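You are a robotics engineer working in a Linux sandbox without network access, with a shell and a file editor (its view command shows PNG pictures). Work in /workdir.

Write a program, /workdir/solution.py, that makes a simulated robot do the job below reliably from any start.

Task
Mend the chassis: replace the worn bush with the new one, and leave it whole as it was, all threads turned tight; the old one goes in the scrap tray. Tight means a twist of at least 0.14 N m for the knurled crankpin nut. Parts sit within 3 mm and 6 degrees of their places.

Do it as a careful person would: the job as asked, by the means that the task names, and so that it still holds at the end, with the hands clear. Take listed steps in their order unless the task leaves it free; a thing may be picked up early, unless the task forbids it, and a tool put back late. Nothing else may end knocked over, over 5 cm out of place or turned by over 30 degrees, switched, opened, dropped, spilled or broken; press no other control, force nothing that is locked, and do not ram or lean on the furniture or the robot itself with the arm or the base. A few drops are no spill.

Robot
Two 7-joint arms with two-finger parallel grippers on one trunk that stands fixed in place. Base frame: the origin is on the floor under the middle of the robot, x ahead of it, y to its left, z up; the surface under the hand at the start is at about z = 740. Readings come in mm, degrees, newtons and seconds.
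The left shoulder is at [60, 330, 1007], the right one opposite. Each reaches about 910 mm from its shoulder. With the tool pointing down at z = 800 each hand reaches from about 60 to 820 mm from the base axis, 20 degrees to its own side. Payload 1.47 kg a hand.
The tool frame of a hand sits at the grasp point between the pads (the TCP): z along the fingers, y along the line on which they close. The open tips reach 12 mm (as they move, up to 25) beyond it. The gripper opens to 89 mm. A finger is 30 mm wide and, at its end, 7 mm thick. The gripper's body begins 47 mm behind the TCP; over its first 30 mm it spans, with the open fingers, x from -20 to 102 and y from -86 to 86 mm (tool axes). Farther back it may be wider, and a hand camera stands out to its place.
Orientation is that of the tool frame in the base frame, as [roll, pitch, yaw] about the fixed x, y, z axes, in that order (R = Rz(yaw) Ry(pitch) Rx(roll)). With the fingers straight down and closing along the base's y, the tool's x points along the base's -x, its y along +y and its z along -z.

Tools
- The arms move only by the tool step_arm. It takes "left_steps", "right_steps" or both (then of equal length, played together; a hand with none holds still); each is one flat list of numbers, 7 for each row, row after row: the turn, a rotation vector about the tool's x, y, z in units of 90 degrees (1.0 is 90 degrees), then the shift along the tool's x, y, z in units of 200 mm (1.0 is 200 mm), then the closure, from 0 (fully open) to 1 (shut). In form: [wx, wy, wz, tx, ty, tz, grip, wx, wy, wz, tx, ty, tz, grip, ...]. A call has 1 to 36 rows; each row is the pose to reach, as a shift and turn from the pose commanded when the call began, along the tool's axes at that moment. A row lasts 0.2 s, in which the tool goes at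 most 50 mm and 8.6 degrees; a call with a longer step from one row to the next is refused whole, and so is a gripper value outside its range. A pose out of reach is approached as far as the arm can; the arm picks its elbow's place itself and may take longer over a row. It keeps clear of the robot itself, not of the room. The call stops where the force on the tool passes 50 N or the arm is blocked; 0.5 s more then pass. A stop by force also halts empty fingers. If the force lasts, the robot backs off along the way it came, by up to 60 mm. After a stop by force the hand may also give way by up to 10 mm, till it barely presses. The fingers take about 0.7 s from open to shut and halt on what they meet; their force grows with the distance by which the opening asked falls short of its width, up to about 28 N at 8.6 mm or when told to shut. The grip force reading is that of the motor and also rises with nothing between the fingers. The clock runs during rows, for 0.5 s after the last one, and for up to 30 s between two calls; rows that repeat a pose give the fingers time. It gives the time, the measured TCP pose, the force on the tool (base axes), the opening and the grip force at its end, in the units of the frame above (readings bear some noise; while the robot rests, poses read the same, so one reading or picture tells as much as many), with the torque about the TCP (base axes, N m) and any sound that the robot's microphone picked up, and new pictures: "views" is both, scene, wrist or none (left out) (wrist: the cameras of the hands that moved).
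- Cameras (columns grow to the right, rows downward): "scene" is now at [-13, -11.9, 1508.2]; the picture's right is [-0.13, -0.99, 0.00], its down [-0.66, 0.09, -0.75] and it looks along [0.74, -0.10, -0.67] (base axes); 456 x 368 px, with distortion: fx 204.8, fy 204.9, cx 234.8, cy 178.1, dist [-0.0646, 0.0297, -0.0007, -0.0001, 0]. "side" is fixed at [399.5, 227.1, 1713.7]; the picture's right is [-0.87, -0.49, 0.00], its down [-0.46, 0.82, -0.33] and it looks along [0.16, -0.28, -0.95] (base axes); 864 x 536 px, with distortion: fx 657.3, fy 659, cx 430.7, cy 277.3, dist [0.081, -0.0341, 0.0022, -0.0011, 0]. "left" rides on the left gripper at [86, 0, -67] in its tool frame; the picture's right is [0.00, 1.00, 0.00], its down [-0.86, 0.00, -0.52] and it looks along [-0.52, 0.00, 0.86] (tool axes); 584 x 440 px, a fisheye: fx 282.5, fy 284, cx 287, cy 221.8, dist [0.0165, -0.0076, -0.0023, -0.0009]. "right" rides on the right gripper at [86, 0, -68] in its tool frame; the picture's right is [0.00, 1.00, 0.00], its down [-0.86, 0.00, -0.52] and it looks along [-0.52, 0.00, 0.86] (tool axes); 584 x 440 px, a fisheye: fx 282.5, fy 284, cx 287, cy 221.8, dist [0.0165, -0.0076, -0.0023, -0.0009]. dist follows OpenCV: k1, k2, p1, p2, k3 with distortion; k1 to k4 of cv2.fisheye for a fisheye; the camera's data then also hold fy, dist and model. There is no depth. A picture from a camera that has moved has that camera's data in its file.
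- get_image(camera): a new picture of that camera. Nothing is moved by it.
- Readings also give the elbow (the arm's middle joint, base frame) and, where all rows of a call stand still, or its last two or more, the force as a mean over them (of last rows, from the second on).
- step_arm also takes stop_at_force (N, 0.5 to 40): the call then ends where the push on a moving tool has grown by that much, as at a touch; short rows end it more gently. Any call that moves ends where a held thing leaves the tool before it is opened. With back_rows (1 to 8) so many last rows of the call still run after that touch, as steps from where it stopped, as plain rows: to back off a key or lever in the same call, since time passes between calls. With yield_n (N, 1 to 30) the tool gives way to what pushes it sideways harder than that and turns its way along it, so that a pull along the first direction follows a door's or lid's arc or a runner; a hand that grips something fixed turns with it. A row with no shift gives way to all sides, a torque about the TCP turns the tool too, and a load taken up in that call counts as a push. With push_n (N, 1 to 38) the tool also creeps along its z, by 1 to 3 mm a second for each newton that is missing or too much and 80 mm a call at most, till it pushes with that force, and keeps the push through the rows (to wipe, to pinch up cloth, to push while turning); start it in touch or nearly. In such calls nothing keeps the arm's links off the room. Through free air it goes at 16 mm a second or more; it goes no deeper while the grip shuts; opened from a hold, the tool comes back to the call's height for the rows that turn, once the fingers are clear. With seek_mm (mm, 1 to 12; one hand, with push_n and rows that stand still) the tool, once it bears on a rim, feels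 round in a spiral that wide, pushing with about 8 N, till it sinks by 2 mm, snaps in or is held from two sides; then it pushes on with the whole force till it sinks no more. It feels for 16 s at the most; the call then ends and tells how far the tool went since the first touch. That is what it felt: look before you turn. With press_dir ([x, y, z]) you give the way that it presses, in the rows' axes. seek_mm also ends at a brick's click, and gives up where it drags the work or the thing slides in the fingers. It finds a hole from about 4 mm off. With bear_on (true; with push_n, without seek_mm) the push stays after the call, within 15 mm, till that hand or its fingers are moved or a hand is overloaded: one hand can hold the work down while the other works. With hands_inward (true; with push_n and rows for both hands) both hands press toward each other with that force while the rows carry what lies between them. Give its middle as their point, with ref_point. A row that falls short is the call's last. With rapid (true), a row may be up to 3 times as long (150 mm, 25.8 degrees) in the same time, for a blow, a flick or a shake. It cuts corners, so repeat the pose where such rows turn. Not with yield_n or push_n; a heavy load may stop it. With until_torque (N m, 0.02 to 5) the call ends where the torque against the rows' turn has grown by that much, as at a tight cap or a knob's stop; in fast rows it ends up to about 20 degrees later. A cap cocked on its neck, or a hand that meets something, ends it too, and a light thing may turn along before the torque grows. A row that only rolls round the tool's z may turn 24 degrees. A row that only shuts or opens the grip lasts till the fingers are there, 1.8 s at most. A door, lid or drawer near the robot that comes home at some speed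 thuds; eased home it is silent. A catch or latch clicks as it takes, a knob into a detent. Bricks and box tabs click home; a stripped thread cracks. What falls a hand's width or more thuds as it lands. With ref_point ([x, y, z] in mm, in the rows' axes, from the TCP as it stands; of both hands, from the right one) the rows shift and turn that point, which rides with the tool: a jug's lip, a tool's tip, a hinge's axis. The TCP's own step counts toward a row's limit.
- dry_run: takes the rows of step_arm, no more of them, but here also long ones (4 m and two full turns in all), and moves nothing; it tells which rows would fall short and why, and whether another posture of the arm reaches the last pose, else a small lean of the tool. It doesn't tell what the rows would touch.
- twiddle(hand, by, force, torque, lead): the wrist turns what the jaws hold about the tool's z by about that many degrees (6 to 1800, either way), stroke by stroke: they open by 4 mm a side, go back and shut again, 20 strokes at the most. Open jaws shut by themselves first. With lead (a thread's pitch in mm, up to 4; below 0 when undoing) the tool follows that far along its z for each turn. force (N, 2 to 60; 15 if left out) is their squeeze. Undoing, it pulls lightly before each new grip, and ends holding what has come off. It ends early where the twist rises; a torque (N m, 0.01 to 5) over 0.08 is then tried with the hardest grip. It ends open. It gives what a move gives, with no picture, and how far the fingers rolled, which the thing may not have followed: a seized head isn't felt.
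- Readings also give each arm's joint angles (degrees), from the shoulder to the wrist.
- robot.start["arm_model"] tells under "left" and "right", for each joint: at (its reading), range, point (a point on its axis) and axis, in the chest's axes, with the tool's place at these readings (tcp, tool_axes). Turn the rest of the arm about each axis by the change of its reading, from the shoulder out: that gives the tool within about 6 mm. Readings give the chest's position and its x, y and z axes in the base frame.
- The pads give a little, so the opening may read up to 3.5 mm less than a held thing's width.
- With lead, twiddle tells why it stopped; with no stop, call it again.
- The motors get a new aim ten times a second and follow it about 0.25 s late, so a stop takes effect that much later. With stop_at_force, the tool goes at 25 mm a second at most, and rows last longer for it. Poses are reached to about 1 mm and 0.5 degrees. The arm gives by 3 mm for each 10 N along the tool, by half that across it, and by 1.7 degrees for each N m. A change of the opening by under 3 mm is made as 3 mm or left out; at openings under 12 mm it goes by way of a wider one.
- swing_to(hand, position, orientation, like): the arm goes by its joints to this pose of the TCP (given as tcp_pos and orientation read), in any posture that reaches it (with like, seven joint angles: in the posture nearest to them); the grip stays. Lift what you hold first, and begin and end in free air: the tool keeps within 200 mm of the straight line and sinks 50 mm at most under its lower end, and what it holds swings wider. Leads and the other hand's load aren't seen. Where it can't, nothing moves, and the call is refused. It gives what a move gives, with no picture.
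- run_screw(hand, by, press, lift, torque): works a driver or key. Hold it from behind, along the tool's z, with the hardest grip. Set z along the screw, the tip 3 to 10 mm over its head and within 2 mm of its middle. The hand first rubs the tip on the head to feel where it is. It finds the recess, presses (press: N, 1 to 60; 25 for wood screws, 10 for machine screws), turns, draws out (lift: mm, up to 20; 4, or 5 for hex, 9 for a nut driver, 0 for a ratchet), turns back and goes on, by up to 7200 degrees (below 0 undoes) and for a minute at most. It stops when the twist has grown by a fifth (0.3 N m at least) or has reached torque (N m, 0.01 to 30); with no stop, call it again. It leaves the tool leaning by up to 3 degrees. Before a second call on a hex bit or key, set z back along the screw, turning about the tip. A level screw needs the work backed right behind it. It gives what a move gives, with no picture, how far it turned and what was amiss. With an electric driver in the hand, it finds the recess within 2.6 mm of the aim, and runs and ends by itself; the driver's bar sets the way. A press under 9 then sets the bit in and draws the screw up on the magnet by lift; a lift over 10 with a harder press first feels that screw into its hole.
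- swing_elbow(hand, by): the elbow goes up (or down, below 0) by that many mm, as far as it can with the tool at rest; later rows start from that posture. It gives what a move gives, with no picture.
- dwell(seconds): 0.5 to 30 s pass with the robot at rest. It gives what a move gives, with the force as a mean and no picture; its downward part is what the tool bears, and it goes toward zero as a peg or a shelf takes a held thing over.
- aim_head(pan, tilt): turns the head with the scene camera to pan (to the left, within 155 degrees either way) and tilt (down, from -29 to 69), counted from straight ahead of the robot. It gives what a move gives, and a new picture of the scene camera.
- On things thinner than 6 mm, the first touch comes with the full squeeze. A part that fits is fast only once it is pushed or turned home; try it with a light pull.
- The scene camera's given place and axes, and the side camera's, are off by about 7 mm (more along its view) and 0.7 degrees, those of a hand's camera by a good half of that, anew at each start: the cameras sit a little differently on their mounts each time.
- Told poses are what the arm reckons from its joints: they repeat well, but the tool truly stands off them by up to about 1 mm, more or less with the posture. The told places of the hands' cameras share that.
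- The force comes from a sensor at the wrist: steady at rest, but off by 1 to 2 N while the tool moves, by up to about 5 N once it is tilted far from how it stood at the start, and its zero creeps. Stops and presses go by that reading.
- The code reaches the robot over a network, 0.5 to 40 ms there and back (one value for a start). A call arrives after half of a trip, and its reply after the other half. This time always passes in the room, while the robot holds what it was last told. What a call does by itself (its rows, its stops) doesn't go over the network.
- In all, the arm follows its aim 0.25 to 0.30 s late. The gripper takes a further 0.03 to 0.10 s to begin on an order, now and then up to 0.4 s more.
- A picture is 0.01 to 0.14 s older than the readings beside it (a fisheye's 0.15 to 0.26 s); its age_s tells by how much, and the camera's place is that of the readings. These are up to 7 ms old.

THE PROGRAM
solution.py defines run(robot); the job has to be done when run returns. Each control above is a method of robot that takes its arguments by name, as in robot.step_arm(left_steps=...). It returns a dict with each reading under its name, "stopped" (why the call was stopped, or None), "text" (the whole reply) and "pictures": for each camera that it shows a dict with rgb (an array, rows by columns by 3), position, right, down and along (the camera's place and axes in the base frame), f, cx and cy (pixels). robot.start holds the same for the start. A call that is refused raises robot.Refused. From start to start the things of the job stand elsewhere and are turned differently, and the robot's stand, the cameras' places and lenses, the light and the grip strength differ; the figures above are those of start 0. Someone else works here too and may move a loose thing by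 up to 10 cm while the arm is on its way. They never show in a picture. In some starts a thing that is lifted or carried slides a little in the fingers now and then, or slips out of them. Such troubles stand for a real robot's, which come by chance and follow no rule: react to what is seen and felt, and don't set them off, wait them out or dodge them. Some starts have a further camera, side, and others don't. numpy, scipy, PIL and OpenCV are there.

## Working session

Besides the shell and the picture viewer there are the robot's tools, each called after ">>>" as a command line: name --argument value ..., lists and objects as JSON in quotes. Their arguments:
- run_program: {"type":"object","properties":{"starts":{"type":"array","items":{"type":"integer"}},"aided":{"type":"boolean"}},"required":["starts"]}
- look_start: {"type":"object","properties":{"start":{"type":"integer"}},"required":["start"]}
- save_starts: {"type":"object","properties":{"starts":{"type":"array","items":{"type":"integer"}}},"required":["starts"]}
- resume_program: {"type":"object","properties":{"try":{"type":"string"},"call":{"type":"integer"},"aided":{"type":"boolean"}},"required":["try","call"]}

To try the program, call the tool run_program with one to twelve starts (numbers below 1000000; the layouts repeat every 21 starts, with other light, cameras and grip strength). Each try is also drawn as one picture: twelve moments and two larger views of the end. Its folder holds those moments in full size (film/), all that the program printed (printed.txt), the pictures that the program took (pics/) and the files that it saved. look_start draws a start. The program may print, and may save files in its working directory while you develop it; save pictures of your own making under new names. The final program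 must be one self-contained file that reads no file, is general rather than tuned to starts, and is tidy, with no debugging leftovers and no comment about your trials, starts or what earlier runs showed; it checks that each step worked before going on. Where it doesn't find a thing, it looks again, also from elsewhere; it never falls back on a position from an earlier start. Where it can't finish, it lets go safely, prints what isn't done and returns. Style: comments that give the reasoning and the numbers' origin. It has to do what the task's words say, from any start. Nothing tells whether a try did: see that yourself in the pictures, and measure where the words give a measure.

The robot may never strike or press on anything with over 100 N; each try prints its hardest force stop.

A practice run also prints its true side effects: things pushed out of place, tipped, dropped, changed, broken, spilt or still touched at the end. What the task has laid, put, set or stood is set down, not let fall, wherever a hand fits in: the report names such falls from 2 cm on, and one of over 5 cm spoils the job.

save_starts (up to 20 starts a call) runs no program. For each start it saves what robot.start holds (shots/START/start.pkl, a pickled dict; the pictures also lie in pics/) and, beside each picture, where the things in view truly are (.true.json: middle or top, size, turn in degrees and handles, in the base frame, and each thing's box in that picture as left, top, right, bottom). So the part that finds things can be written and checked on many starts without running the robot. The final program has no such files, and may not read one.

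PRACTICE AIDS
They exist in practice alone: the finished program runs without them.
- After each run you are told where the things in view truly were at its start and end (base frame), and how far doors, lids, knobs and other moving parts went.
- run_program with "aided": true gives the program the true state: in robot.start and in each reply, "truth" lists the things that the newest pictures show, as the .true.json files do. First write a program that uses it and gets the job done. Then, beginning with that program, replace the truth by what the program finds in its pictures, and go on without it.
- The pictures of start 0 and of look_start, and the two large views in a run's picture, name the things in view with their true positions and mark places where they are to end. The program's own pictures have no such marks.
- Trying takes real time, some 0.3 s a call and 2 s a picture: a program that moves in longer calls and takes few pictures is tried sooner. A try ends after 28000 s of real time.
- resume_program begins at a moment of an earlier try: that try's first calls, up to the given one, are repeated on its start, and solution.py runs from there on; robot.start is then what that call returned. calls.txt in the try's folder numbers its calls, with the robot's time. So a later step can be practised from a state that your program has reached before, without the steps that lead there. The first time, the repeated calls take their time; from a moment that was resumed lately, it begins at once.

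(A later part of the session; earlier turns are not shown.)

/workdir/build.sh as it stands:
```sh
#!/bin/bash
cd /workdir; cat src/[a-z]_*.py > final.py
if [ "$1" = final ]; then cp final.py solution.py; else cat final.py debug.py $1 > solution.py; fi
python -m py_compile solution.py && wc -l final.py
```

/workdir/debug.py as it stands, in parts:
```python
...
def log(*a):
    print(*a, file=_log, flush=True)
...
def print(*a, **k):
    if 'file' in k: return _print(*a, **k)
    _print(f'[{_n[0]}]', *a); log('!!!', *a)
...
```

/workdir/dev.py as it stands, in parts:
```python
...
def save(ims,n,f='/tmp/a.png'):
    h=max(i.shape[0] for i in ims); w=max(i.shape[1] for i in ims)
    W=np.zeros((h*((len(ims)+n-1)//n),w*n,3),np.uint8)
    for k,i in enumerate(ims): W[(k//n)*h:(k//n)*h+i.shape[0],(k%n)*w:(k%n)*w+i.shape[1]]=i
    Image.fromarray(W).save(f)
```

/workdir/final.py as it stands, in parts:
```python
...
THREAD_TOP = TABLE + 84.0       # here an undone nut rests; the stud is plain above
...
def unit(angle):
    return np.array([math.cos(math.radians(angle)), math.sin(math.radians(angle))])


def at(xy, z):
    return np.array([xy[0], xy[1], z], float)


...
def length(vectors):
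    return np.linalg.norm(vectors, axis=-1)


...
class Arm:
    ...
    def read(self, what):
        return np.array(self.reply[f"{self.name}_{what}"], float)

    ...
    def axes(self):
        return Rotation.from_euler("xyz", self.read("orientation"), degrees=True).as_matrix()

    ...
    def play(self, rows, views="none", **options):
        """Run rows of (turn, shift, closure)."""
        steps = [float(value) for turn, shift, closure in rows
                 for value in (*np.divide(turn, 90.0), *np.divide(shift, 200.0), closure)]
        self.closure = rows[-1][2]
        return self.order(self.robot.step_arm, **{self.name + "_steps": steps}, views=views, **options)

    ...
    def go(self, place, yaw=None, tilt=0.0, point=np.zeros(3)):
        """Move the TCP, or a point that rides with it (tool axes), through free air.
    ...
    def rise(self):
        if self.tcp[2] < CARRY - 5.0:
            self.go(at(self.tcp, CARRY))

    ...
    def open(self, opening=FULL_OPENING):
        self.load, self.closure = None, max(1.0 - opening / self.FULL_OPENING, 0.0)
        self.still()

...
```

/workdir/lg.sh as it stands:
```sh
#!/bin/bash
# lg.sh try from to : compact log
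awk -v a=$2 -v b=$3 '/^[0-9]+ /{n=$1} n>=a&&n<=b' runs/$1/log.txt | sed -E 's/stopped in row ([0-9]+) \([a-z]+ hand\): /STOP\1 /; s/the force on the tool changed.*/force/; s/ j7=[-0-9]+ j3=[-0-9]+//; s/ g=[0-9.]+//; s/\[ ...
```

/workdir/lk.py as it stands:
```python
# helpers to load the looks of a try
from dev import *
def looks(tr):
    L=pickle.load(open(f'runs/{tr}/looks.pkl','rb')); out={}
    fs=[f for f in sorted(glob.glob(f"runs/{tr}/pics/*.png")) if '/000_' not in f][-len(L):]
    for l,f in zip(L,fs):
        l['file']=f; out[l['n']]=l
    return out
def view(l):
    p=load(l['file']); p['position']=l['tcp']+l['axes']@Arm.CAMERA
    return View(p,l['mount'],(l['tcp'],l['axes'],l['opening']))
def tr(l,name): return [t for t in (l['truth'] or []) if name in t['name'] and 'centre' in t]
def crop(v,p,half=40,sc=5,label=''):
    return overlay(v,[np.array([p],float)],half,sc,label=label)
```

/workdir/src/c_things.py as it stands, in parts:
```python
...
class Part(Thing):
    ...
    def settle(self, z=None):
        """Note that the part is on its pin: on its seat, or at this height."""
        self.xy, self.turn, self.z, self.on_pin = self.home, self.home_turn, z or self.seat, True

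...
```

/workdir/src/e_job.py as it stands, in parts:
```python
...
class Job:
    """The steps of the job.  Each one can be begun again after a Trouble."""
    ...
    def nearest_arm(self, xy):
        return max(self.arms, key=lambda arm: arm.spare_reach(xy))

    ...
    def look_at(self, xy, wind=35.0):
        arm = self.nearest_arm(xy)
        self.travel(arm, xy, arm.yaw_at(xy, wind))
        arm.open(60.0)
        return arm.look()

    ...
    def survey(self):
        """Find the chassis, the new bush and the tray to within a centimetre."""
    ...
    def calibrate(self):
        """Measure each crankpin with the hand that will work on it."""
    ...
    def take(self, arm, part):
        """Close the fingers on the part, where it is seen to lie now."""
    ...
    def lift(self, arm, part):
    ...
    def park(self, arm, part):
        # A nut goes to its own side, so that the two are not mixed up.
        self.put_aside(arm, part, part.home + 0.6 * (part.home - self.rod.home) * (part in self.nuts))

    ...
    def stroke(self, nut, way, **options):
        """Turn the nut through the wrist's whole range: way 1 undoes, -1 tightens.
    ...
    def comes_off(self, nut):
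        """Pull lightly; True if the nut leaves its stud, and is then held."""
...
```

>>> run_program --starts '[21,23,24,26,27,30,33,35,36,37,39,40]' --aided true

```text
start 21: the program ran to its end; ended at 585 s after 295 calls; force stops 0; side effects: none; picture: runs/019_start21/film.png
truly, at the start (base frame, mm): new bush middle [732.0, 236.0, 747.0], turned -63.0 degrees; crankpin bush middle [659.0, -120.0, 808.0], turned -90.0 degrees; short coupling rod middle [659.0, -20.0, 810.0], turned -90.0 degrees; knurled crankpin nut middle [659.0, 80.0, 822.0], turned -90.0 degrees; knurled crankpin nut middle [659.0, -120.0, 822.0], turned -90.0 degrees; worn bush middle [659.0, 80.0, 808.0], turned -90.0 degrees; tray top [521.0, -252.0, 744.0], turned -109.0 degrees; fire bar middle [445.0, -670.0, 764.0], turned 0.0 degrees; fire bar middle [445.0, -703.0, 764.0], turned 0.0 degrees; fire bar middle [445.0, -637.0, 764.0], turned 0.0 degrees; fire bar middle [445.0, -736.0, 764.0], turned 0.0 degrees; fire bar middle [445.0, -769.0, 764.0], turned 0.0 degrees; ashpan middle [452.0, -905.0, 765.0], turned -90.0 degrees; fire bar middle [445.0, -1041.0, 764.0], turned 0.0 degrees
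truly, at the end (base frame, mm): new bush middle [659.0, 81.0, 808.0], turned -78.0 degrees; crankpin bush middle [659.0, -119.0, 808.0], turned -90.0 degrees; short coupling rod middle [659.0, -19.0, 810.0], turned -90.0 degrees; knurled crankpin nut middle [659.0, 80.0, 822.0], turned 24.0 degrees; knurled crankpin nut middle [659.0, -120.0, 822.0], turned -33.0 degrees; worn bush middle [523.0, -253.0, 751.0], turned -130.0 degrees; tray top [521.0, -252.0, 744.0], turned -109.0 degrees; scrap tray middle [521.0, -252.0, 754.0], turned -109.0 degrees; fire bar middle [445.0, -637.0, 764.0], turned 0.0 degrees; fire bar middle [445.0, -670.0, 764.0], turned 0.0 degrees; fire bar middle [445.0, -703.0, 764.0], turned 0.0 degrees
[295] The chassis is mended.
calls 295 real 731

start 23: the program ran to its end; ended at 570 s after 294 calls; force stops 0; side effects: none; picture: runs/019_start23/film.png
truly, at the start (base frame, mm): new bush middle [699.0, 380.0, 747.0], turned -86.0 degrees; crankpin bush middle [609.0, 30.0, 808.0], turned -90.0 degrees; short coupling rod middle [609.0, 130.0, 810.0], turned -90.0 degrees; knurled crankpin nut middle [609.0, 230.0, 822.0], turned -90.0 degrees; knurled crankpin nut middle [609.0, 30.0, 822.0], turned -90.0 degrees; worn bush middle [609.0, 230.0, 808.0], turned -90.0 degrees; tray top [625.0, -203.0, 744.0], turned -89.0 degrees; scrap tray middle [625.0, -203.0, 754.0], turned -89.0 degrees
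truly, at the end (base frame, mm): new bush middle [609.0, 230.0, 808.0], turned -101.0 degrees; crankpin bush middle [609.0, 30.0, 808.0], turned -90.0 degrees; short coupling rod middle [609.0, 130.0, 810.0], turned -90.0 degrees; knurled crankpin nut middle [609.0, 230.0, 822.0], turned 19.0 degrees; knurled crankpin nut middle [609.0, 30.0, 822.0], turned 22.0 degrees; worn bush middle [627.0, -203.0, 751.0], turned -141.0 degrees; tray top [625.0, -203.0, 744.0], turned -89.0 degrees; scrap tray middle [625.0, -203.0, 754.0], turned -89.0 degrees; fire bar middle [395.0, -487.0, 764.0], turned 0.0 degrees; fire bar middle [395.0, -520.0, 764.0], turned 0.0 degrees; fire bar middle [395.0, -553.0, 764.0], turned 0.0 degrees; fire bar middle [395.0, -586.0, 764.0], turned 0.0 degrees; fire bar middle [395.0, -619.0, 764.0], turned 0.0 degrees
[294] The chassis is mended.
calls 294 real 744

start 24: the program ran to its end; ended at 556 s after 274 calls; force stops 0; side effects: none; picture: runs/019_start24/film.png
truly, at the start (base frame, mm): new bush middle [484.0, 101.0, 747.0], turned 62.0 degrees; crankpin bush middle [659.0, -170.0, 808.0], turned -90.0 degrees; short coupling rod middle [659.0, -70.0, 810.0], turned -90.0 degrees; knurled crankpin nut middle [659.0, 30.0, 822.0], turned -90.0 degrees; knurled crankpin nut middle [659.0, -170.0, 822.0], turned -90.0 degrees; worn bush middle [659.0, 30.0, 808.0], turned -90.0 degrees; tray top [561.0, -23.0, 744.0], turned 87.0 degrees; fire bar middle [445.0, -687.0, 764.0], turned 0.0 degrees; fire bar middle [445.0, -720.0, 764.0], turned 0.0 degrees; fire bar middle [445.0, -753.0, 764.0], turned 0.0 degrees; fire bar middle [445.0, -786.0, 764.0], turned 0.0 degrees; fire bar middle [445.0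, -819.0, 764.0], turned 0.0 degrees; scrap tray middle [561.0, -23.0, 754.0], turned 87.0 degrees
truly, at the end (base frame, mm): new bush middle [659.0, 30.0, 808.0], turned 64.0 degrees; crankpin bush middle [659.0, -170.0, 808.0], turned -90.0 degrees; short coupling rod middle [660.0, -70.0, 810.0], turned -90.0 degrees; knurled crankpin nut middle [659.0, 30.0, 822.0], turned 28.0 degrees; knurled crankpin nut middle [659.0, -170.0, 822.0], turned -39.0 degrees; worn bush middle [559.0, -22.0, 751.0], turned -99.0 degrees; tray top [561.0, -23.0, 744.0], turned 87.0 degrees; fire bar middle [445.0, -687.0, 764.0], turned 0.0 degrees; scrap tray middle [561.0, -23.0, 754.0], turned 87.0 degrees
[274] The chassis is mended.
calls 274 real 712

start 26: the program ran to its end; ended at 588 s after 287 calls; force stops 0; side effects: none; picture: runs/019_start26/film.png
truly, at the start (base frame, mm): new bush middle [488.0, 258.0, 747.0], turned 28.0 degrees; crankpin bush middle [609.0, -170.0, 808.0], turned -90.0 degrees; short coupling rod middle [609.0, -70.0, 810.0], turned -90.0 degrees; knurled crankpin nut middle [609.0, 30.0, 822.0], turned -90.0 degrees; knurled crankpin nut middle [609.0, -170.0, 822.0], turned -90.0 degrees; worn bush middle [609.0, 30.0, 808.0], turned -90.0 degrees; tray top [521.0, -371.0, 744.0], turned -65.0 degrees; scrap tray middle [521.0, -371.0, 754.0], turned -65.0 degrees; chassis leaflet middle [826.0, 12.0, 873.0], turned -96.0 degrees
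truly, at the end (base frame, mm): new bush middle [609.0, 30.0, 808.0], turned 9.0 degrees; crankpin bush middle [610.0, -170.0, 808.0], turned -90.0 degrees; short coupling rod middle [610.0, -70.0, 810.0], turned -90.0 degrees; knurled crankpin nut middle [609.0, 30.0, 822.0], turned 10.0 degrees; knurled crankpin nut middle [609.0, -170.0, 822.0], turned -39.0 degrees; worn bush middle [520.0, -366.0, 751.0], turned -126.0 degrees; tray top [521.0, -371.0, 744.0], turned -65.0 degrees; scrap tray middle [521.0, -371.0, 754.0], turned -65.0 degrees; fire bar middle [395.0, -687.0, 764.0], turned 0.0 degrees
[287] The chassis is mended.
calls 287 real 765

start 27: the program ran to its end; ended at 575 s after 293 calls; force stops 0; side effects: none; picture: runs/019_start27/film.png
truly, at the start (base frame, mm): new bush middle [661.0, 297.0, 747.0], turned -176.0 degrees; crankpin bush middle [609.0, -70.0, 808.0], turned -90.0 degrees; short coupling rod middle [609.0, 30.0, 810.0], turned -90.0 degrees; knurled crankpin nut middle [609.0, 130.0, 822.0], turned -90.0 degrees; knurled crankpin nut middle [609.0, -70.0, 822.0], turned -90.0 degrees; worn bush middle [609.0, 130.0, 808.0], turned -90.0 degrees; tray top [697.0, -333.0, 744.0], turned -121.0 degrees; scrap tray middle [697.0, -333.0, 754.0], turned -121.0 degrees
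truly, at the end (base frame, mm): new bush middle [609.0, 130.0, 808.0], turned 168.0 degrees; crankpin bush middle [609.0, -70.0, 808.0], turned -90.0 degrees; short coupling rod middle [609.0, 30.0, 810.0], turned -90.0 degrees; knurled crankpin nut middle [609.0, 130.0, 822.0], turned 25.0 degrees; knurled crankpin nut middle [609.0, -70.0, 822.0], turned -29.0 degrees; worn bush middle [700.0, -334.0, 751.0], turned -143.0 degrees; tray top [697.0, -333.0, 744.0], turned -121.0 degrees; scrap tray middle [697.0, -333.0, 754.0], turned -121.0 degrees; fire bar middle [395.0, -587.0, 764.0], turned 0.0 degrees; fire bar middle [395.0, -620.0, 764.0], turned 0.0 degrees; fire bar middle [395.0, -653.0, 764.0], turned 0.0 degrees; fire bar middle [395.0, -686.0, 764.0], turned 0.0 degrees
[293] The chassis is mended.
calls 293 real 740

start 30: the program ran to its end; ended at 599 s after 314 calls; force stops 0; side effects: none; picture: runs/019_start30/film.png
truly, at the start (base frame, mm): new bush middle [602.0, 143.0, 747.0], turned 6.0 degrees; crankpin bush middle [659.0, -20.0, 808.0], turned -90.0 degrees; short coupling rod middle [659.0, 80.0, 810.0], turned -90.0 degrees; knurled crankpin nut middle [659.0, 180.0, 822.0], turned -90.0 degrees; knurled crankpin nut middle [659.0, -20.0, 822.0], turned -90.0 degrees; worn bush middle [659.0, 180.0, 808.0], turned -90.0 degrees; tray top [635.0, -241.0, 744.0], turned -90.0 degrees; scrap tray middle [635.0, -241.0, 754.0], turned -90.0 degrees
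truly, at the end (base frame, mm): new bush middle [659.0, 180.0, 808.0], turned 11.0 degrees; crankpin bush middle [659.0, -20.0, 808.0], turned -90.0 degrees; short coupling rod middle [659.0, 80.0, 810.0], turned -90.0 degrees; knurled crankpin nut middle [659.0, 180.0, 822.0], turned 18.0 degrees; knurled crankpin nut middle [659.0, -20.0, 822.0], turned -35.0 degrees; worn bush middle [639.0, -241.0, 751.0], turned -142.0 degrees; tray top [635.0, -241.0, 744.0], turned -90.0 degrees; scrap tray middle [635.0, -241.0, 754.0], turned -90.0 degrees; fire bar middle [445.0, -537.0, 764.0], turned 0.0 degrees; fire bar middle [445.0, -570.0, 764.0], turned 0.0 degrees; fire bar middle [445.0, -603.0, 764.0], turned 0.0 degrees; fire bar middle [445.0, -636.0, 764.0], turned 0.0 degrees; fire bar middle [445.0, -669.0, 764.0], turned 0.0 degrees; chassis leaflet middle [907.0, 174.0, 873.0], turned -98.0 degrees
[148] Trouble: the worn bush slipped from the fingers.
[314] The chassis is mended.
calls 314 real 774

start 33: the program ran to its end; ended at 539 s after 281 calls; force stops 0; side effects: none; picture: runs/019_start33/film.png
truly, at the start (base frame, mm): new bush middle [458.0, 263.0, 747.0], turned -75.0 degrees; crankpin bush middle [609.0, -120.0, 808.0], turned -90.0 degrees; short coupling rod middle [609.0, -20.0, 810.0], turned -90.0 degrees; knurled crankpin nut middle [609.0, 80.0, 822.0], turned -90.0 degrees; knurled crankpin nut middle [609.0, -120.0, 822.0], turned -90.0 degrees; worn bush middle [609.0, 80.0, 808.0], turned -90.0 degrees; tray top [593.0, -336.0, 744.0], turned -81.0 degrees
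truly, at the end (base frame, mm): new bush middle [609.0, 80.0, 808.0], turned -90.0 degrees; crankpin bush middle [609.0, -120.0, 808.0], turned -89.0 degrees; short coupling rod middle [609.0, -19.0, 810.0], turned -90.0 degrees; knurled crankpin nut middle [609.0, 80.0, 822.0], turned 24.0 degrees; knurled crankpin nut middle [609.0, -120.0, 822.0], turned -35.0 degrees; worn bush middle [596.0, -334.0, 751.0], turned -127.0 degrees; tray top [594.0, -336.0, 744.0], turned -81.0 degrees; scrap tray middle [594.0, -336.0, 754.0], turned -81.0 degrees; fire bar middle [395.0, -637.0, 764.0], turned 0.0 degrees; chassis leaflet middle [859.0, -120.0, 873.0], turned -93.0 degrees; fire bar middle [395.0, -670.0, 764.0], turned 0.0 degrees
[281] The chassis is mended.
calls 281 real 712

start 35: the program ran to its end; ended at 595 s after 315 calls; force stops 0; side effects: none; picture: runs/019_start35/film.png
truly, at the start (base frame, mm): new bush middle [637.0, 325.0, 747.0], turned 144.0 degrees; crankpin bush middle [659.0, -20.0, 808.0], turned -90.0 degrees; short coupling rod middle [659.0, 80.0, 810.0], turned -90.0 degrees; knurled crankpin nut middle [659.0, 180.0, 822.0], turned -90.0 degrees; knurled crankpin nut middle [659.0, -20.0, 822.0], turned -90.0 degrees; worn bush middle [659.0, 180.0, 808.0], turned -90.0 degrees; tray top [687.0, -282.0, 744.0], turned -74.0 degrees
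truly, at the end (base frame, mm): new bush middle [659.0, 180.0, 808.0], turned 130.0 degrees; crankpin bush middle [659.0, -20.0, 808.0], turned -90.0 degrees; short coupling rod middle [660.0, 80.0, 810.0], turned -90.0 degrees; knurled crankpin nut middle [659.0, 180.0, 822.0], turned 13.0 degrees; knurled crankpin nut middle [659.0, -20.0, 822.0], turned -33.0 degrees; worn bush middle [688.0, -282.0, 751.0], turned -163.0 degrees; tray top [687.0, -282.0, 744.0], turned -74.0 degrees; scrap tray middle [687.0, -282.0, 754.0], turned -74.0 degrees; fire bar middle [445.0, -537.0, 764.0], turned 0.0 degrees; fire bar middle [445.0, -570.0, 764.0], turned 0.0 degrees; fire bar middle [445.0, -603.0, 764.0], turned 0.0 degrees; fire bar middle [445.0, -636.0, 764.0], turned 0.0 degrees; fire bar middle [445.0, -669.0, 764.0], turned 0.0 degrees; chassis leaflet middle [892.0, 153.0, 873.0], turned -79.0 degrees
[144] Trouble: the worn bush does not show under the fingers.
[315] The chassis is mended.
calls 315 real 788

start 36: the program ran to its end; ended at 567 s after 288 calls; force stops 0; side effects: none; picture: runs/019_start36/film.png
truly, at the start (base frame, mm): new bush middle [605.0, 310.0, 747.0], turned 113.0 degrees; crankpin bush middle [659.0, -20.0, 808.0], turned -90.0 degrees; short coupling rod middle [659.0, 80.0, 810.0], turned -90.0 degrees; knurled crankpin nut middle [659.0, 180.0, 822.0], turned -90.0 degrees; knurled crankpin nut middle [659.0, -20.0, 822.0], turned -90.0 degrees; worn bush middle [659.0, 180.0, 808.0], turned -90.0 degrees; tray top [709.0, -261.0, 744.0], turned -53.0 degrees; scrap tray middle [709.0, -261.0, 754.0], turned -53.0 degrees
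truly, at the end (base frame, mm): new bush middle [659.0, 180.0, 808.0], turned 101.0 degrees; crankpin bush middle [659.0, -20.0, 808.0], turned -89.0 degrees; short coupling rod middle [659.0, 80.0, 810.0], turned -90.0 degrees; knurled crankpin nut middle [659.0, 180.0, 822.0], turned 15.0 degrees; knurled crankpin nut middle [659.0, -20.0, 822.0], turned -33.0 degrees; worn bush middle [711.0, -263.0, 751.0], turned -138.0 degrees; tray top [709.0, -261.0, 744.0], turned -53.0 degrees; scrap tray middle [709.0, -261.0, 754.0], turned -53.0 degrees; fire bar middle [445.0, -537.0, 764.0], turned 0.0 degrees; fire bar middle [445.0, -570.0, 764.0], turned 0.0 degrees; fire bar middle [445.0, -603.0, 764.0], turned 0.0 degrees; fire bar middle [445.0, -636.0, 764.0], turned 0.0 degrees; fire bar middle [445.0, -669.0, 764.0], turned 0.0 degrees
[288] The chassis is mended.
calls 288 real 735

start 37: the program ran to its end; ended at 447 s after 250 calls; force stops 0; side effects: none; picture: runs/019_start37/film.png
truly, at the start (base frame, mm): new bush middle [430.0, 271.0, 747.0], turned -168.0 degrees; crankpin bush middle [609.0, -70.0, 808.0], turned -90.0 degrees; short coupling rod middle [609.0, 30.0, 810.0], turned -90.0 degrees; knurled crankpin nut middle [609.0, 130.0, 822.0], turned -90.0 degrees; knurled crankpin nut middle [609.0, -70.0, 822.0], turned -90.0 degrees; worn bush middle [609.0, 130.0, 808.0], turned -90.0 degrees; tray top [514.0, -303.0, 744.0], turned -117.0 degrees; fire bar middle [395.0, -653.0, 764.0], turned 0.0 degrees; fire bar middle [395.0, -686.0, 764.0], turned 0.0 degrees; fire bar middle [395.0, -620.0, 764.0], turned 0.0 degrees; fire bar middle [395.0, -719.0, 764.0], turned 0.0 degrees; fire bar middle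 [395.0, -587.0, 764.0], turned 0.0 degrees; ashpan middle [402.0, -855.0, 765.0], turned -90.0 degrees; firegrate leaflet middle [774.0, -855.0, 873.0], turned -90.0 degrees
truly, at the end (base frame, mm): new bush middle [609.0, 130.0, 808.0], turned -178.0 degrees; crankpin bush middle [609.0, -70.0, 808.0], turned -90.0 degrees; short coupling rod middle [609.0, 30.0, 810.0], turned -90.0 degrees; knurled crankpin nut middle [609.0, 130.0, 830.0], turned -8.0 degrees; knurled crankpin nut middle [490.0, -130.0, 746.0], turned -30.0 degrees; worn bush middle [516.0, -305.0, 751.0], turned -137.0 degrees; tray top [514.0, -303.0, 744.0], turned -117.0 degrees; scrap tray middle [514.0, -303.0, 754.0], turned -117.0 degrees; fire bar middle [395.0, -587.0, 764.0], turned 0.0 degrees; fire bar middle [395.0, -620.0, 764.0], turned 0.0 degrees; fire bar middle [395.0, -653.0, 764.0], turned 0.0 degrees; fire bar middle [395.0, -686.0, 764.0], turned 0.0 degrees
[63] Trouble: the left nut slipped from the fingers.
[219] Trouble: the left nut has left the right hand's reach.
[222] Trouble: the left nut has left the right hand's reach.
[225] Trouble: the left nut has left the right hand's reach.
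[228] Trouble: the left nut has left the right hand's reach.
[233] Trouble: the left nut has left the left hand's reach.
[236] Trouble: the left nut has left the left hand's reach.
[239] Trouble: the left nut has left the left hand's reach.
[242] Trouble: the left nut has left the left hand's reach.
[245] Trouble: the left nut has left the left hand's reach.
[248] Trouble: the left nut has left the left hand's reach.
[250] Not done: tightening the left nut, tightening the right nut.
calls 250 real 581

start 39: the program ran to its end; ended at 585 s after 301 calls; force stops 0; side effects: none; picture: runs/019_start39/film.png
truly, at the start (base frame, mm): new bush middle [539.0, 335.0, 747.0], turned 25.0 degrees; crankpin bush middle [659.0, 30.0, 808.0], turned -90.0 degrees; short coupling rod middle [659.0, 130.0, 810.0], turned -90.0 degrees; knurled crankpin nut middle [659.0, 230.0, 822.0], turned -90.0 degrees; knurled crankpin nut middle [659.0, 30.0, 822.0], turned -90.0 degrees; worn bush middle [659.0, 230.0, 808.0], turned -90.0 degrees; tray top [714.0, -222.0, 744.0], turned -52.0 degrees; scrap tray middle [714.0, -222.0, 754.0], turned -52.0 degrees
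truly, at the end (base frame, mm): new bush middle [659.0, 230.0, 808.0], turned 14.0 degrees; crankpin bush middle [659.0, 30.0, 808.0], turned -90.0 degrees; short coupling rod middle [659.0, 130.0, 810.0], turned -90.0 degrees; knurled crankpin nut middle [659.0, 230.0, 822.0], turned 18.0 degrees; knurled crankpin nut middle [659.0, 30.0, 822.0], turned 28.0 degrees; worn bush middle [716.0, -221.0, 751.0], turned -140.0 degrees; tray top [714.0, -222.0, 744.0], turned -52.0 degrees; fire bar middle [445.0, -487.0, 764.0], turned 0.0 degrees; fire bar middle [445.0, -520.0, 764.0], turned 0.0 degrees; scrap tray middle [714.0, -222.0, 754.0], turned -52.0 degrees; fire bar middle [445.0, -553.0, 764.0], turned 0.0 degrees; fire bar middle [445.0, -586.0, 764.0], turned 0.0 degrees; fire bar middle [445.0, -619.0, 764.0], turned 0.0 degrees; chassis leaflet middle [877.0, 214.0, 873.0], turned -89.0 degrees
[301] The chassis is mended.
calls 301 real 776

start 40: the program ran to its end; ended at 547 s after 274 calls; force stops 0; side effects: none; picture: runs/019_start40/film.png
truly, at the start (base frame, mm): new bush middle [510.0, 388.0, 747.0], turned 178.0 degrees; crankpin bush middle [609.0, -20.0, 808.0], turned -90.0 degrees; short coupling rod middle [609.0, 80.0, 810.0], turned -90.0 degrees; knurled crankpin nut middle [609.0, 180.0, 822.0], turned -90.0 degrees; knurled crankpin nut middle [609.0, -20.0, 822.0], turned -90.0 degrees; worn bush middle [609.0, 180.0, 808.0], turned -90.0 degrees; tray top [499.0, -103.0, 744.0], turned -91.0 degrees; scrap tray middle [499.0, -103.0, 754.0], turned -91.0 degrees
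truly, at the end (base frame, mm): new bush middle [609.0, 181.0, 808.0], turned 156.0 degrees; crankpin bush middle [609.0, -19.0, 808.0], turned -90.0 degrees; short coupling rod middle [609.0, 81.0, 810.0], turned -90.0 degrees; knurled crankpin nut middle [609.0, 180.0, 822.0], turned 16.0 degrees; knurled crankpin nut middle [609.0, -20.0, 822.0], turned -33.0 degrees; worn bush middle [506.0, -113.0, 751.0], turned -119.0 degrees; tray top [499.0, -103.0, 744.0], turned -91.0 degrees; fire bar middle [395.0, -537.0, 764.0], turned 0.0 degrees; fire bar middle [395.0, -570.0, 764.0], turned 0.0 degrees; scrap tray middle [499.0, -103.0, 754.0], turned -91.0 degrees; fire bar middle [395.0, -603.0, 764.0], turned 0.0 degrees; fire bar middle [395.0, -636.0, 764.0], turned 0.0 degrees; chassis leaflet middle [862.0, 122.0, 873.0], turned -83.0 degrees; fire bar middle [395.0, -669.0, 764.0], turned 0.0 degrees
[274] The chassis is mended.
calls 274 real 701
```

```bash
cd /workdir; ./lg.sh 019_start37 57 110 175 | grep -v "^ | \|spans=(14" | cut -c1-175 | awk '!/^ T/ || n++<3'
```

```text
57 122s l roll<stroke<remove_nut p=[608.6 130.3 849.8] yaw=341 F=[-3.4 0.8 0.4] Mz=-0.05 w=26.0 
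58 127s l regrip<stroke<remove_nut p=[609.2 130.1 849.3] yaw=21 F=[0.7 0.2 0.1] Mz=-0.02 w=26.0 
59 130s l roll<stroke<remove_nut p=[609.2 130.1 850.6] yaw=341 F=[-0.4 0.2 0. ] Mz=-0.03 w=26.0 
60 135s l regrip<stroke<remove_nut p=[609.2 130.2 850.8] yaw=20 F=[0.1 0.3 0. ] Mz=-0.02 w=25.6 
61 138s l roll<stroke<remove_nut p=[609.3 130.3 851.9] yaw=341 F=[0.1 -0.2 0.1] Mz=-0.01 w=25.6 
62 140s l feel_to<comes_off<remove_nut p=[609.5 130.3 858.3] yaw=341 F=[-0.3 -0.4 -0.3] Mz=0.00 w=26.0 
63 141s l go<rise<travel p=[609.1 129.7 874.7] yaw=341 F=[-0.2 -0.2 0.2] Mz=-0.01 w=0.0 STOP1 the held thing left the tool; the commanded pose is now the measured one
!!! Trouble: the left nut slipped from the fingers.
64 145s l roll<go<travel p=[608.9 129.7 874.7] yaw=15 F=[0.2 -0.3 0.1] Mz=-0.01 w=0.0 
65 146s l go<travel<look_at p=[609. 129.8 874.7] yaw=15 F=[0.1 0.1 0.1] Mz=-0.01 w=0.0 
66 147s l still<open<look_at p=[609. 129.9 874.8] yaw=15 F=[0. 0. 0.1] Mz=-0.01 w=60.5 
67 148s l still<look<look p=[609. 129.9 874.7] yaw=15 F=[-0.1 0. 0. ] Mz=0.00 w=60.5 
 T newbush[430,271,747]y-168t0 crankpin[609,-70,808]y-90t0 shortcou[609,30,810]y-90t0 knurledc[609,130,830]y-8t0 knurledc[609,-70,822]y-90t0 wornbush[609,130,808]y-90t0 scrapt
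 match left nut share=-0.00 [609.1 129.7] 0
68 149s l go<travel<lookouts p=[560.9 129.3 1021.4] yaw=13 F=[-0.3 -0.1 0.2] Mz=0.00 w=60.5 
69 150s l still<open<lookouts p=[560.9 129.5 1021. ] yaw=13 F=[0.1 -0.3 -0.1] Mz=0.01 w=88.8 
70 151s l still<look<look p=[560.9 129.5 1020.9] yaw=13 F=[0. -0.3 0.2] Mz=0.01 w=88.8 
 T newbush[430,271,747]y-168t0 crankpin[609,-70,808]y-90t0 shortcou[609,30,810]y-90t0 knurledc[609,130,830]y-8t0 knurledc[609,-70,822]y-90t0 wornbush[609,130,808]y-90t0 scrapt
 match left nut share=0.61 [810.2 -202.5] 0
71 154s l travel<look_at<find_again p=[570.5 357.9 1018.9] yaw=38 F=[-0.1 -0.2 0.1] Mz=0.00 w=88.8 
72 157s r go<travel<look_at p=[744.4 -213.8 874.6] yaw=-25 F=[-0.5 -0.2 0.2] Mz=-0.01 w=88.8 
73 159s r still<open<look_at p=[744.2 -212.6 874.4] yaw=-25 F=[-0.4 -0.2 0.5] Mz=-0.01 w=60.1 
74 160s r still<look<look p=[744.2 -212.7 874.4] yaw=-25 F=[-0.5 -0.2 0.4] Mz=-0.01 w=60.1 
 T newbush[430,271,747]y-168t0 crankpin[609,-70,808]y-90t0 shortcou[609,30,810]y-90t0 knurledc[609,130,830]y-8t0 knurledc[609,-70,822]y-90t0 wornbush[609,130,808]y-90t0 scrapt
75 161s r roll<go<travel p=[743.7 -212.5 873.9] yaw=-115 F=[-0.5 -0.6 0. ] Mz=0.00 w=60.1 
76 162s r go<travel<look_at p=[743.9 -214. 874.6] yaw=-115 F=[-0.6 0. -0.1] Mz=-0.01 w=60.1 
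77 162s r still<open<look_at p=[743.9 -213.8 874.8] yaw=-115 F=[-0.6 -0.2 -0.1] Mz=-0.02 w=60.1 
78 163s r still<look<look p=[743.9 -213.9 874.7] yaw=-115 F=[-0.5 -0.3 0. ] Mz=-0.02 w=60.1 
 tell_lie left nut nut_on_rim_outline [810.2 -202.5] 60
79 165s r roll<go<travel p=[743.8 -214.3 875.2] yaw=-25 F=[-0.2 -0.4 0. ] Mz=-0.01 w=60.1 
80 167s r go<travel<take p=[610.3 -69.4 875.6] yaw=-10 F=[-0.7 -0.2 0.1] Mz=-0.01 w=60.1 
81 168s r still<open<take p=[609.9 -68.4 875.8] yaw=-10 F=[-0.1 -0.4 0.1] Mz=-0.01 w=40.0 
82 169s r go<take<remove_nut p=[609.9 -70.6 875.6] yaw=-10 F=[-0.4 0. 0.3] Mz=0.00 w=40.0 
83 171s r feel_to<take<remove_nut p=[609.3 -70.1 842.5] yaw=-10 F=[-0.6 0. 0. ] Mz=-0.01 w=40.0 
84 172s r still<shut_on<take p=[609.2 -69.8 843.3] yaw=-10 F=[-0.7 0.6 0.1] Mz=-0.02 w=25.6 
85 177s r regrip<stroke<remove_nut p=[608.8 -70.3 842.4] yaw=-312 F=[-2.7 -0.3 0. ] Mz=0.01 w=25.6 
86 181s r roll<stroke<remove_nut p=[609.2 -69.9 843.4] yaw=8 F=[-3.6 0.2 0.1] Mz=-0.03 w=26.0 
87 185s r regrip<stroke<remove_nut p=[609. -70. 844.2] yaw=-311 F=[-1.6 0.3 1.4] Mz=-0.03 w=26.0 
88 188s r roll<stroke<remove_nut p=[609.2 -69.8 845.3] yaw=9 F=[-0.9 0.4 0.3] Mz=-0.02 w=26.0 
89 193s r regrip<stroke<remove_nut p=[609. -70.1 845.3] yaw=-310 F=[-1.8 0.6 0.4] Mz=-0.04 w=26.0 
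90 197s r roll<stroke<remove_nut p=[609.1 -70.1 846.4] yaw=11 F=[-3.1 -0.3 0.5] Mz=-0.03 w=26.0 
91 201s r regrip<stroke<remove_nut p=[609.3 -70. 846.9] yaw=-310 F=[-0.8 1.1 0.1] Mz=-0.03 w=25.6 
92 205s r roll<stroke<remove_nut p=[609.1 -69.8 847.8] yaw=10 F=[-3.5 -0.1 0.7] Mz=-0.04 w=25.6 
93 210s r regrip<stroke<remove_nut p=[609.2 -69.7 847.3] yaw=-310 F=[-1.7 0.7 0.4] Mz=-0.03 w=26.0 
94 213s r roll<stroke<remove_nut p=[609.4 -69.9 848.4] yaw=9 F=[-0.7 0.8 0.1] Mz=-0.04 w=26.0 
95 218s r regrip<stroke<remove_nut p=[609.1 -70.1 848.9] yaw=-310 F=[-2.8 0.7 0.4] Mz=-0.02 w=26.0 
96 221s r roll<stroke<remove_nut p=[609. -69.9 850. ] yaw=10 F=[-3.3 -0.6 0.2] Mz=-0.04 w=26.0 
97 226s r regrip<stroke<remove_nut p=[609.4 -69.7 850.2] yaw=-311 F=[-2.3 1. 0.1] Mz=-0.03 w=26.0 
98 229s r roll<stroke<remove_nut p=[609.4 -70.1 851. ] yaw=10 F=[-0.7 0.7 0.1] Mz=-0.02 w=26.0 
99 231s r feel_to<comes_off<remove_nut p=[609.7 -70.8 857.8] yaw=10 F=[-0.3 -0.5 -0.4] Mz=-0.02 w=26.0 
100 232s r go<rise<travel p=[609.4 -70.2 874.7] yaw=10 F=[-0.2 -0.3 -0.2] Mz=-0.02 w=26.0 
101 233s r go<travel<put_aside p=[490.4 -130.9 876. ] yaw=-10 F=[-0.6 0. -0.5] Mz=-0.02 w=26.0 
102 234s r still<look<look p=[490.5 -130.8 875.6] yaw=-10 F=[-0.6 0.1 -0.4] Mz=-0.01 w=26.0 
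 match scrap tray share=0.80 [520.2 -310. ] 64
 match left nut share=0.53 [810.2 -157.5] 0
103 236s r go<set_down<put_aside p=[490.8 -130.2 805.1] yaw=-10 F=[-0.2 0. -0.4] Mz=-0.01 w=26.0 
104 239s r feel_to<set_down<put_aside p=[490.8 -130.1 767.3] yaw=-10 F=[-0.7 -0.4 0.1] Mz=-0.01 w=26.0 STOP16 force
105 241s r feel_to<set_down<put_aside p=[490.9 -130.3 767.3] yaw=-10 F=[-0.2 -0.1 0. ] Mz=-0.01 w=26.0 STOP3 force
106 242s r still<open<set_down p=[490.9 -130.3 767.3] yaw=-10 F=[-0.4 -0.1 0. ] Mz=-0.01 w=40.0 
107 243s r go<rise<set_down p=[489.9 -130.5 874.6] yaw=-10 F=[-0.5 -0.2 -0.2] Mz=-0.01 w=40.0 
108 244s r go<retire<travel p=[490.2 -131.4 960.3] yaw=-10 F=[-0.4 -0.4 0.5] Mz=-0.01 w=40.0 
109 246s r travel<take<lift p=[570.4 -358.8 1020.2] yaw=-38 F=[-0.4 -0.1 0.2] Mz=-0.01 w=40.0 
110 249s l go<travel<take p=[609.3 33.1 877. ] yaw=90 F=[-0.1 0. 0. ] Mz=-0.02 w=88.8 
```

```bash
cd /workdir && ./lg.sh 019_start35 132 146 200 | grep -v "^ | \|^ T"; ./lg.sh 019_start30 145 153 220 | grep -v "^ | "
```

```text
132 279s l still<look<look p=[429.7 -9.9 874.2] yaw=-8 F=[0.6 0.7 -1. ] Mz=-0.01 w=20.0 
 match rod share=0.44 [531.4 51.7] 88
 match new bush share=0.88 [628.9 314. ] 0
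 match left nut share=0.83 [530.5 250. ] 0
 match right nut share=0.88 [551.5 -152.1] 0
133 281s l go<set_down<put_aside p=[430.4 -9.5 808.1] yaw=-8 F=[0.5 0.2 -0.7] Mz=0.00 w=20.0 
134 285s l feel_to<set_down<put_aside p=[430.3 -10. 770.1] yaw=-8 F=[0.5 0.6 -0.1] Mz=0.00 w=20.0 STOP17 force
135 286s l feel_to<set_down<put_aside p=[429.8 -9.5 770. ] yaw=-8 F=[0.2 0.8 0.7] Mz=0.00 w=20.0 STOP3 force
136 287s l still<open<set_down p=[429.8 -9.5 769.9] yaw=-8 F=[0.4 0.5 -0.3] Mz=0.00 w=34.1 
137 288s l go<rise<set_down p=[429.5 -8.8 875. ] yaw=-8 F=[0.7 0.1 -0.6] Mz=0.01 w=34.1 
138 289s l go<retire<travel p=[430.2 -9.8 959.9] yaw=-8 F=[0.3 0.7 -0.8] Mz=0.00 w=34.1 
139 290s l travel<take<lift p=[569.4 362. 1020.3] yaw=38 F=[0.4 0.6 -0.5] Mz=0.00 w=34.1 
140 293s r go<travel<take p=[430.3 -8.6 875.1] yaw=6 F=[-0.3 -0.6 -0.2] Mz=0.00 w=60.1 
141 294s r still<open<take p=[429.7 -8.4 875. ] yaw=6 F=[-0.1 -0.2 -0.1] Mz=0.00 w=33.7 
142 295s r still<look<look p=[429.8 -8.4 875. ] yaw=6 F=[-0.1 -0.3 -0.2] Mz=0.00 w=33.7 
 match worn bush share=0.92 [427.3 -9.5] 0
143 296s r go<take<lift p=[427.7 -8.8 806.4] yaw=6 F=[-0.2 0.1 0.3] Mz=0.00 w=33.7 
144 297s r still<look<look p=[427.5 -9.1 806.2] yaw=6 F=[0. -0.2 -0.1] Mz=0.00 w=33.7 
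 fit worn bush score=0.02 [436.45, -2.84, 740.0] dz=0.0 turn=-7.70 spans=(8, 8, 0, 0)
!!! Trouble: the worn bush does not show under the fingers.
145 298s r still<open<let_go p=[427.5 -9.1 806.3] yaw=6 F=[0.2 -0.2 0. ] Mz=0.00 w=37.6 
146 299s r go<rise<let_go p=[427.1 -10.3 874.8] yaw=6 F=[-0.4 -0.3 -0.6] Mz=0.00 w=37.6 
145 305s r go<take<lift p=[551.5 9.9 805.7] yaw=0 F=[0. 0. -0.6] Mz=0.00 w=33.4 
146 307s r feel_to<take<lift p=[551.5 9.7 770.8] yaw=-0 F=[0.3 0.3 -0.6] Mz=0.00 w=33.4 
147 308s r still<shut_on<take p=[551.6 9.6 770.9] yaw=0 F=[0.4 0.2 0.1] Mz=0.00 w=20.1 
148 310s r go<rise<lift p=[551.2 8.8 874.7] yaw=-0 F=[-0.1 -0.3 -1.1] Mz=0.00 w=0.0 STOP3 the held thing left the tool; the commanded pose is now the measured one
!!! Trouble: the worn bush slipped from the fingers.
149 311s r go<retire<travel p=[550.8 8.2 959.1] yaw=-0 F=[0. -0.2 -0.9] Mz=0.00 w=0.0 
150 312s r travel<look_at<find_again p=[569.6 -361.2 1020.7] yaw=-39 F=[-0.1 -0.3 -0.1] Mz=0.00 w=0.0 
151 314s l go<travel<look_at p=[550. 7.6 873.4] yaw=2 F=[0.4 0. 0. ] Mz=0.00 w=33.8 
152 316s l still<open<look_at p=[549.6 7.7 873.1] yaw=2 F=[0. 0. -0.1] Mz=-0.01 w=60.0 
153 316s l still<look<look p=[549.6 7.7 873.1] yaw=2 F=[-0.1 0. -0.1] Mz=-0.01 w=60.0 
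 T newbush[602,143,747]y6t0 crankpin[659,-20,808]y-90t0 shortcou[472,131,745]y-90t0 knurledc[551,311,746]y27t0 knurledc[530,-70,746]y-35t0 wornbush[553,13,747]y-115t0 scraptra[635,-241,754]y-90t0
 match worn bush share=0.95 [548.7 13.8] 0
```

```bash
cd /workdir && python - <<'EOF'
exec(open('lk.py').read())
a=looks('019_start35'); b=looks('019_start37')
ims=[np.array(Image.open(l['file']).convert('RGB')) for l in (a[142],a[144],b[70],b[74])]
save(ims,2)
print(tr(a[144],'worn'))
EOF
```

```text
[{'name': 'worn bush', 'centre': [454.0, 83.0, 747.0], 'size': [44.0, 44.0, 14.0], 'yaw': -120.0, 'tilt': 0, 'foot_top_z': [740.0, 754.0]}]
```

View /tmp/a.png

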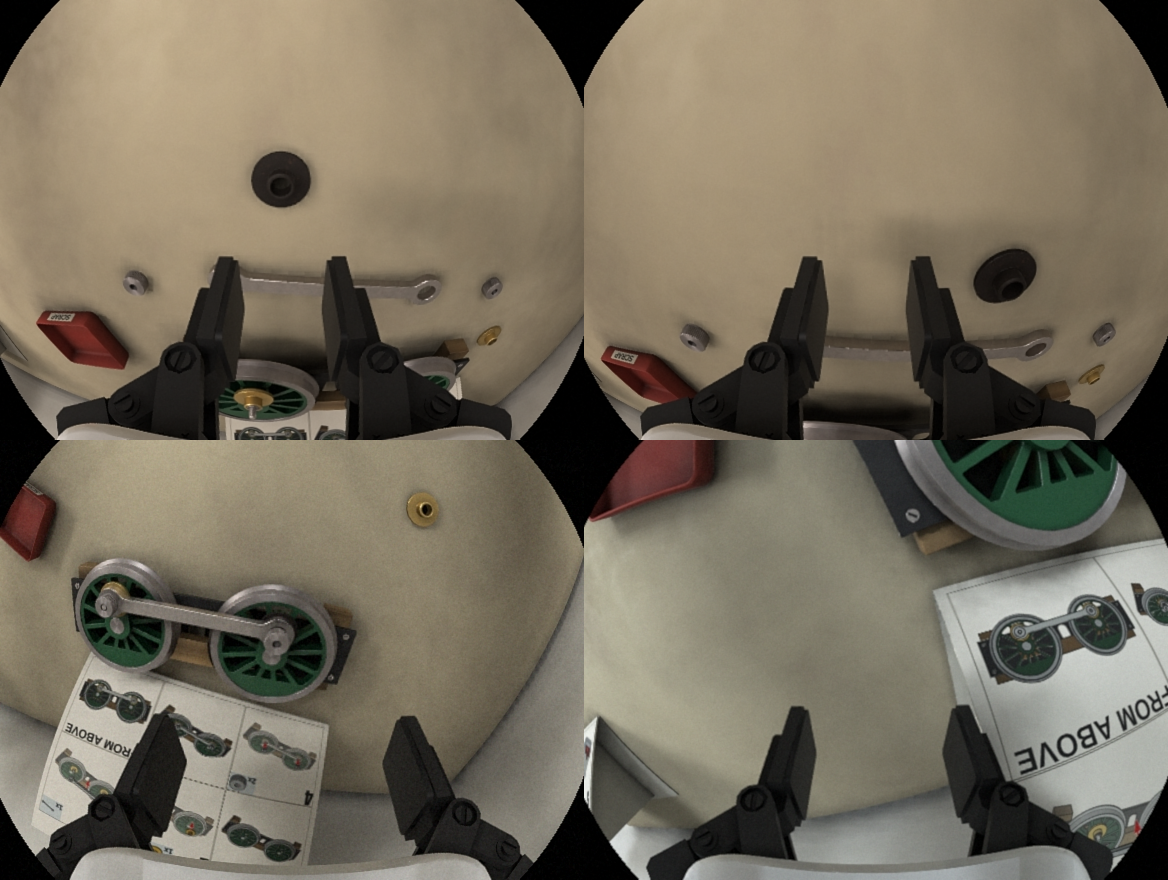

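```bash
cd /workdir && cat > slips.sh <<'EOF'
#!/bin/bash
# slips.sh pattern : the calls up to each slip
for f in $(grep -l "slipped" runs/$1/log.txt); do echo "== $f"; grep -E "^[0-9]+ |^!!!" $f | grep -B${2:-3} "slipped" | sed -E 's/stopped in row ([0-9]+) \([a-z]+ hand\): .*/STOP\1/; s/ yaw=.* w=/ w=/; s/ g=[0-9.]+//; s/\[ +/[/g; s/ +/ /g' | cut -c1-110; done
EOF
chmod +x slips.sh; ./slips.sh "01[1-5]_*" 4
```

```text
== runs/011_start0/log.txt
123 282s l still<shut<take n1 p=[657.9 80.2 832.2] w=20.1 
124 285s l feel_to<lift<fetch n13 p=[657.6 79.8 866. ] w=20.1 
125 286s l go<lift<fetch n1 p=[658.1 80.1 873.9] w=20.1 
126 289s l go<travel<park n20 p=[572.7 60.4 875.2] w=0.0 STOP14
!!! Trouble: the worn bush slipped from the fingers.
== runs/015_start10/log.txt
136 280s l still<shut<take p=[608.3 230. 831.4] w=20.1 
137 283s l feel_to<lift<fetch p=[608.6 230.1 865.7] w=20.1 
138 284s l go<lift<fetch p=[608.1 229.9 874.6] w=20.1 
139 286s l go<travel<park p=[541.7 47.4 875.2] w=0.0 STOP6
!!! Trouble: the worn bush slipped from the fingers.
== runs/015_start11/log.txt
91 214s r roll<stroke<remove_nut p=[658.4 -20.1 850.7] w=25.7 
92 216s r feel_to<remove_nut<<lambda> p=[658.4 -20.4 858.7] w=25.7 
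93 217s r go<remove_nut<<lambda> p=[658.6 -20.3 876. ] w=25.7 
94 218s r go<travel<park p=[529.1 -70.5 873.9] w=0.0 STOP4
!!! Trouble: the right nut slipped from the fingers.
== runs/015_start4/log.txt
199 414s l still<put_on_pin<fit p=[609.6 82.9 833.6] w=16.0 
!!! Trouble: the rod does not slide on to its pin.
200 415s l go<travel<park p=[610.6 84.7 870.7] w=16.0 
201 417s l go<travel<park p=[391.7 109.4 874.7] w=0.0 STOP6
!!! Trouble: the rod slipped from the fingers.
== runs/015_start7/log.txt
200 417s r go<take<fetch p=[391.8 -29.4 802.2] w=29.6 
201 420s r feel_to<take<fetch p=[391.2 -29.3 767.2] w=29.6 
202 421s r still<shut<take p=[391.3 -29.3 767.3] w=15.9 
203 422s r go<lift<fetch p=[392.3 -29.8 873.7] w=0.0 STOP3
!!! Trouble: the rod slipped from the fingers.
```

```bash
cd /workdir && cat > x3.py <<'EOF'

def run(robot):
    job = Job(robot)
    rng = np.random.default_rng(int(abs(robot.start['left_tcp_pos'][0]*10 + robot.start['right_tcp_pos'][1]*1000)))
    job.survey(); job.calibrate()
    def drop(arm, part, key):
        arm.rise()
        d = rng.choice([0, 3, 10, 20, 30, 40]); a = 180 + rng.uniform(-70, 70); moving = rng.random() < .5 and d >= 10
        arm.load = None
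        c = 1 - (part.lie.width + 14) / 88.7
        if moving:
            arm.go(arm.tcp + at((d - 10) * unit(a), 0))
            arm.play([(np.zeros(3), arm.axes.T @ at(k * 30 * unit(a), 0), c) for k in (1, 2, 3)])
        else:
            arm.go(arm.tcp + at(d * unit(a), 0)); arm.open(part.lie.width + 14)
        xy = part.xy
        for w in (35, 125):
            job.look_at(xy, w)
        r = job.nearest_arm(xy).reply
        ts = [t for t in r['truth'] if key in t['name'] and 'centre' in t]
        t = min(ts, key=lambda t: length(np.array(t['centre'][:2]) - xy)) if ts else None
        print('DROP', part.name, d, 'moving' if moving else '', t and (np.array(t['centre']) - at(part.home, 740), t['tilt']))
    try:
        for nut in job.nuts:
            job.take(nut.arm, nut)
            for _ in range(8):
                job.stroke(nut, 1)
                if nut.z == THREAD_TOP and job.comes_off(nut): break
            if rng.random() < .5: drop(nut.arm, nut, 'nut')
            else: job.park(nut.arm, nut)
        job.lift(job.rod.arm, job.rod)
        if rng.random() < .4: drop(job.rod.arm, job.rod, 'rod')
        else: job.park(job.rod.arm, job.rod)
        for b, nut in zip((job.worn, job.sound), job.nuts):
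            b.home, b.arm = nut.home, nut.arm; b.settle()
            job.lift(b.arm, b); drop(b.arm, b, 'bush')
    except Trouble as t:
        print('X', t)
EOF
./build.sh x3.py
```

```text
1232 final.py
```

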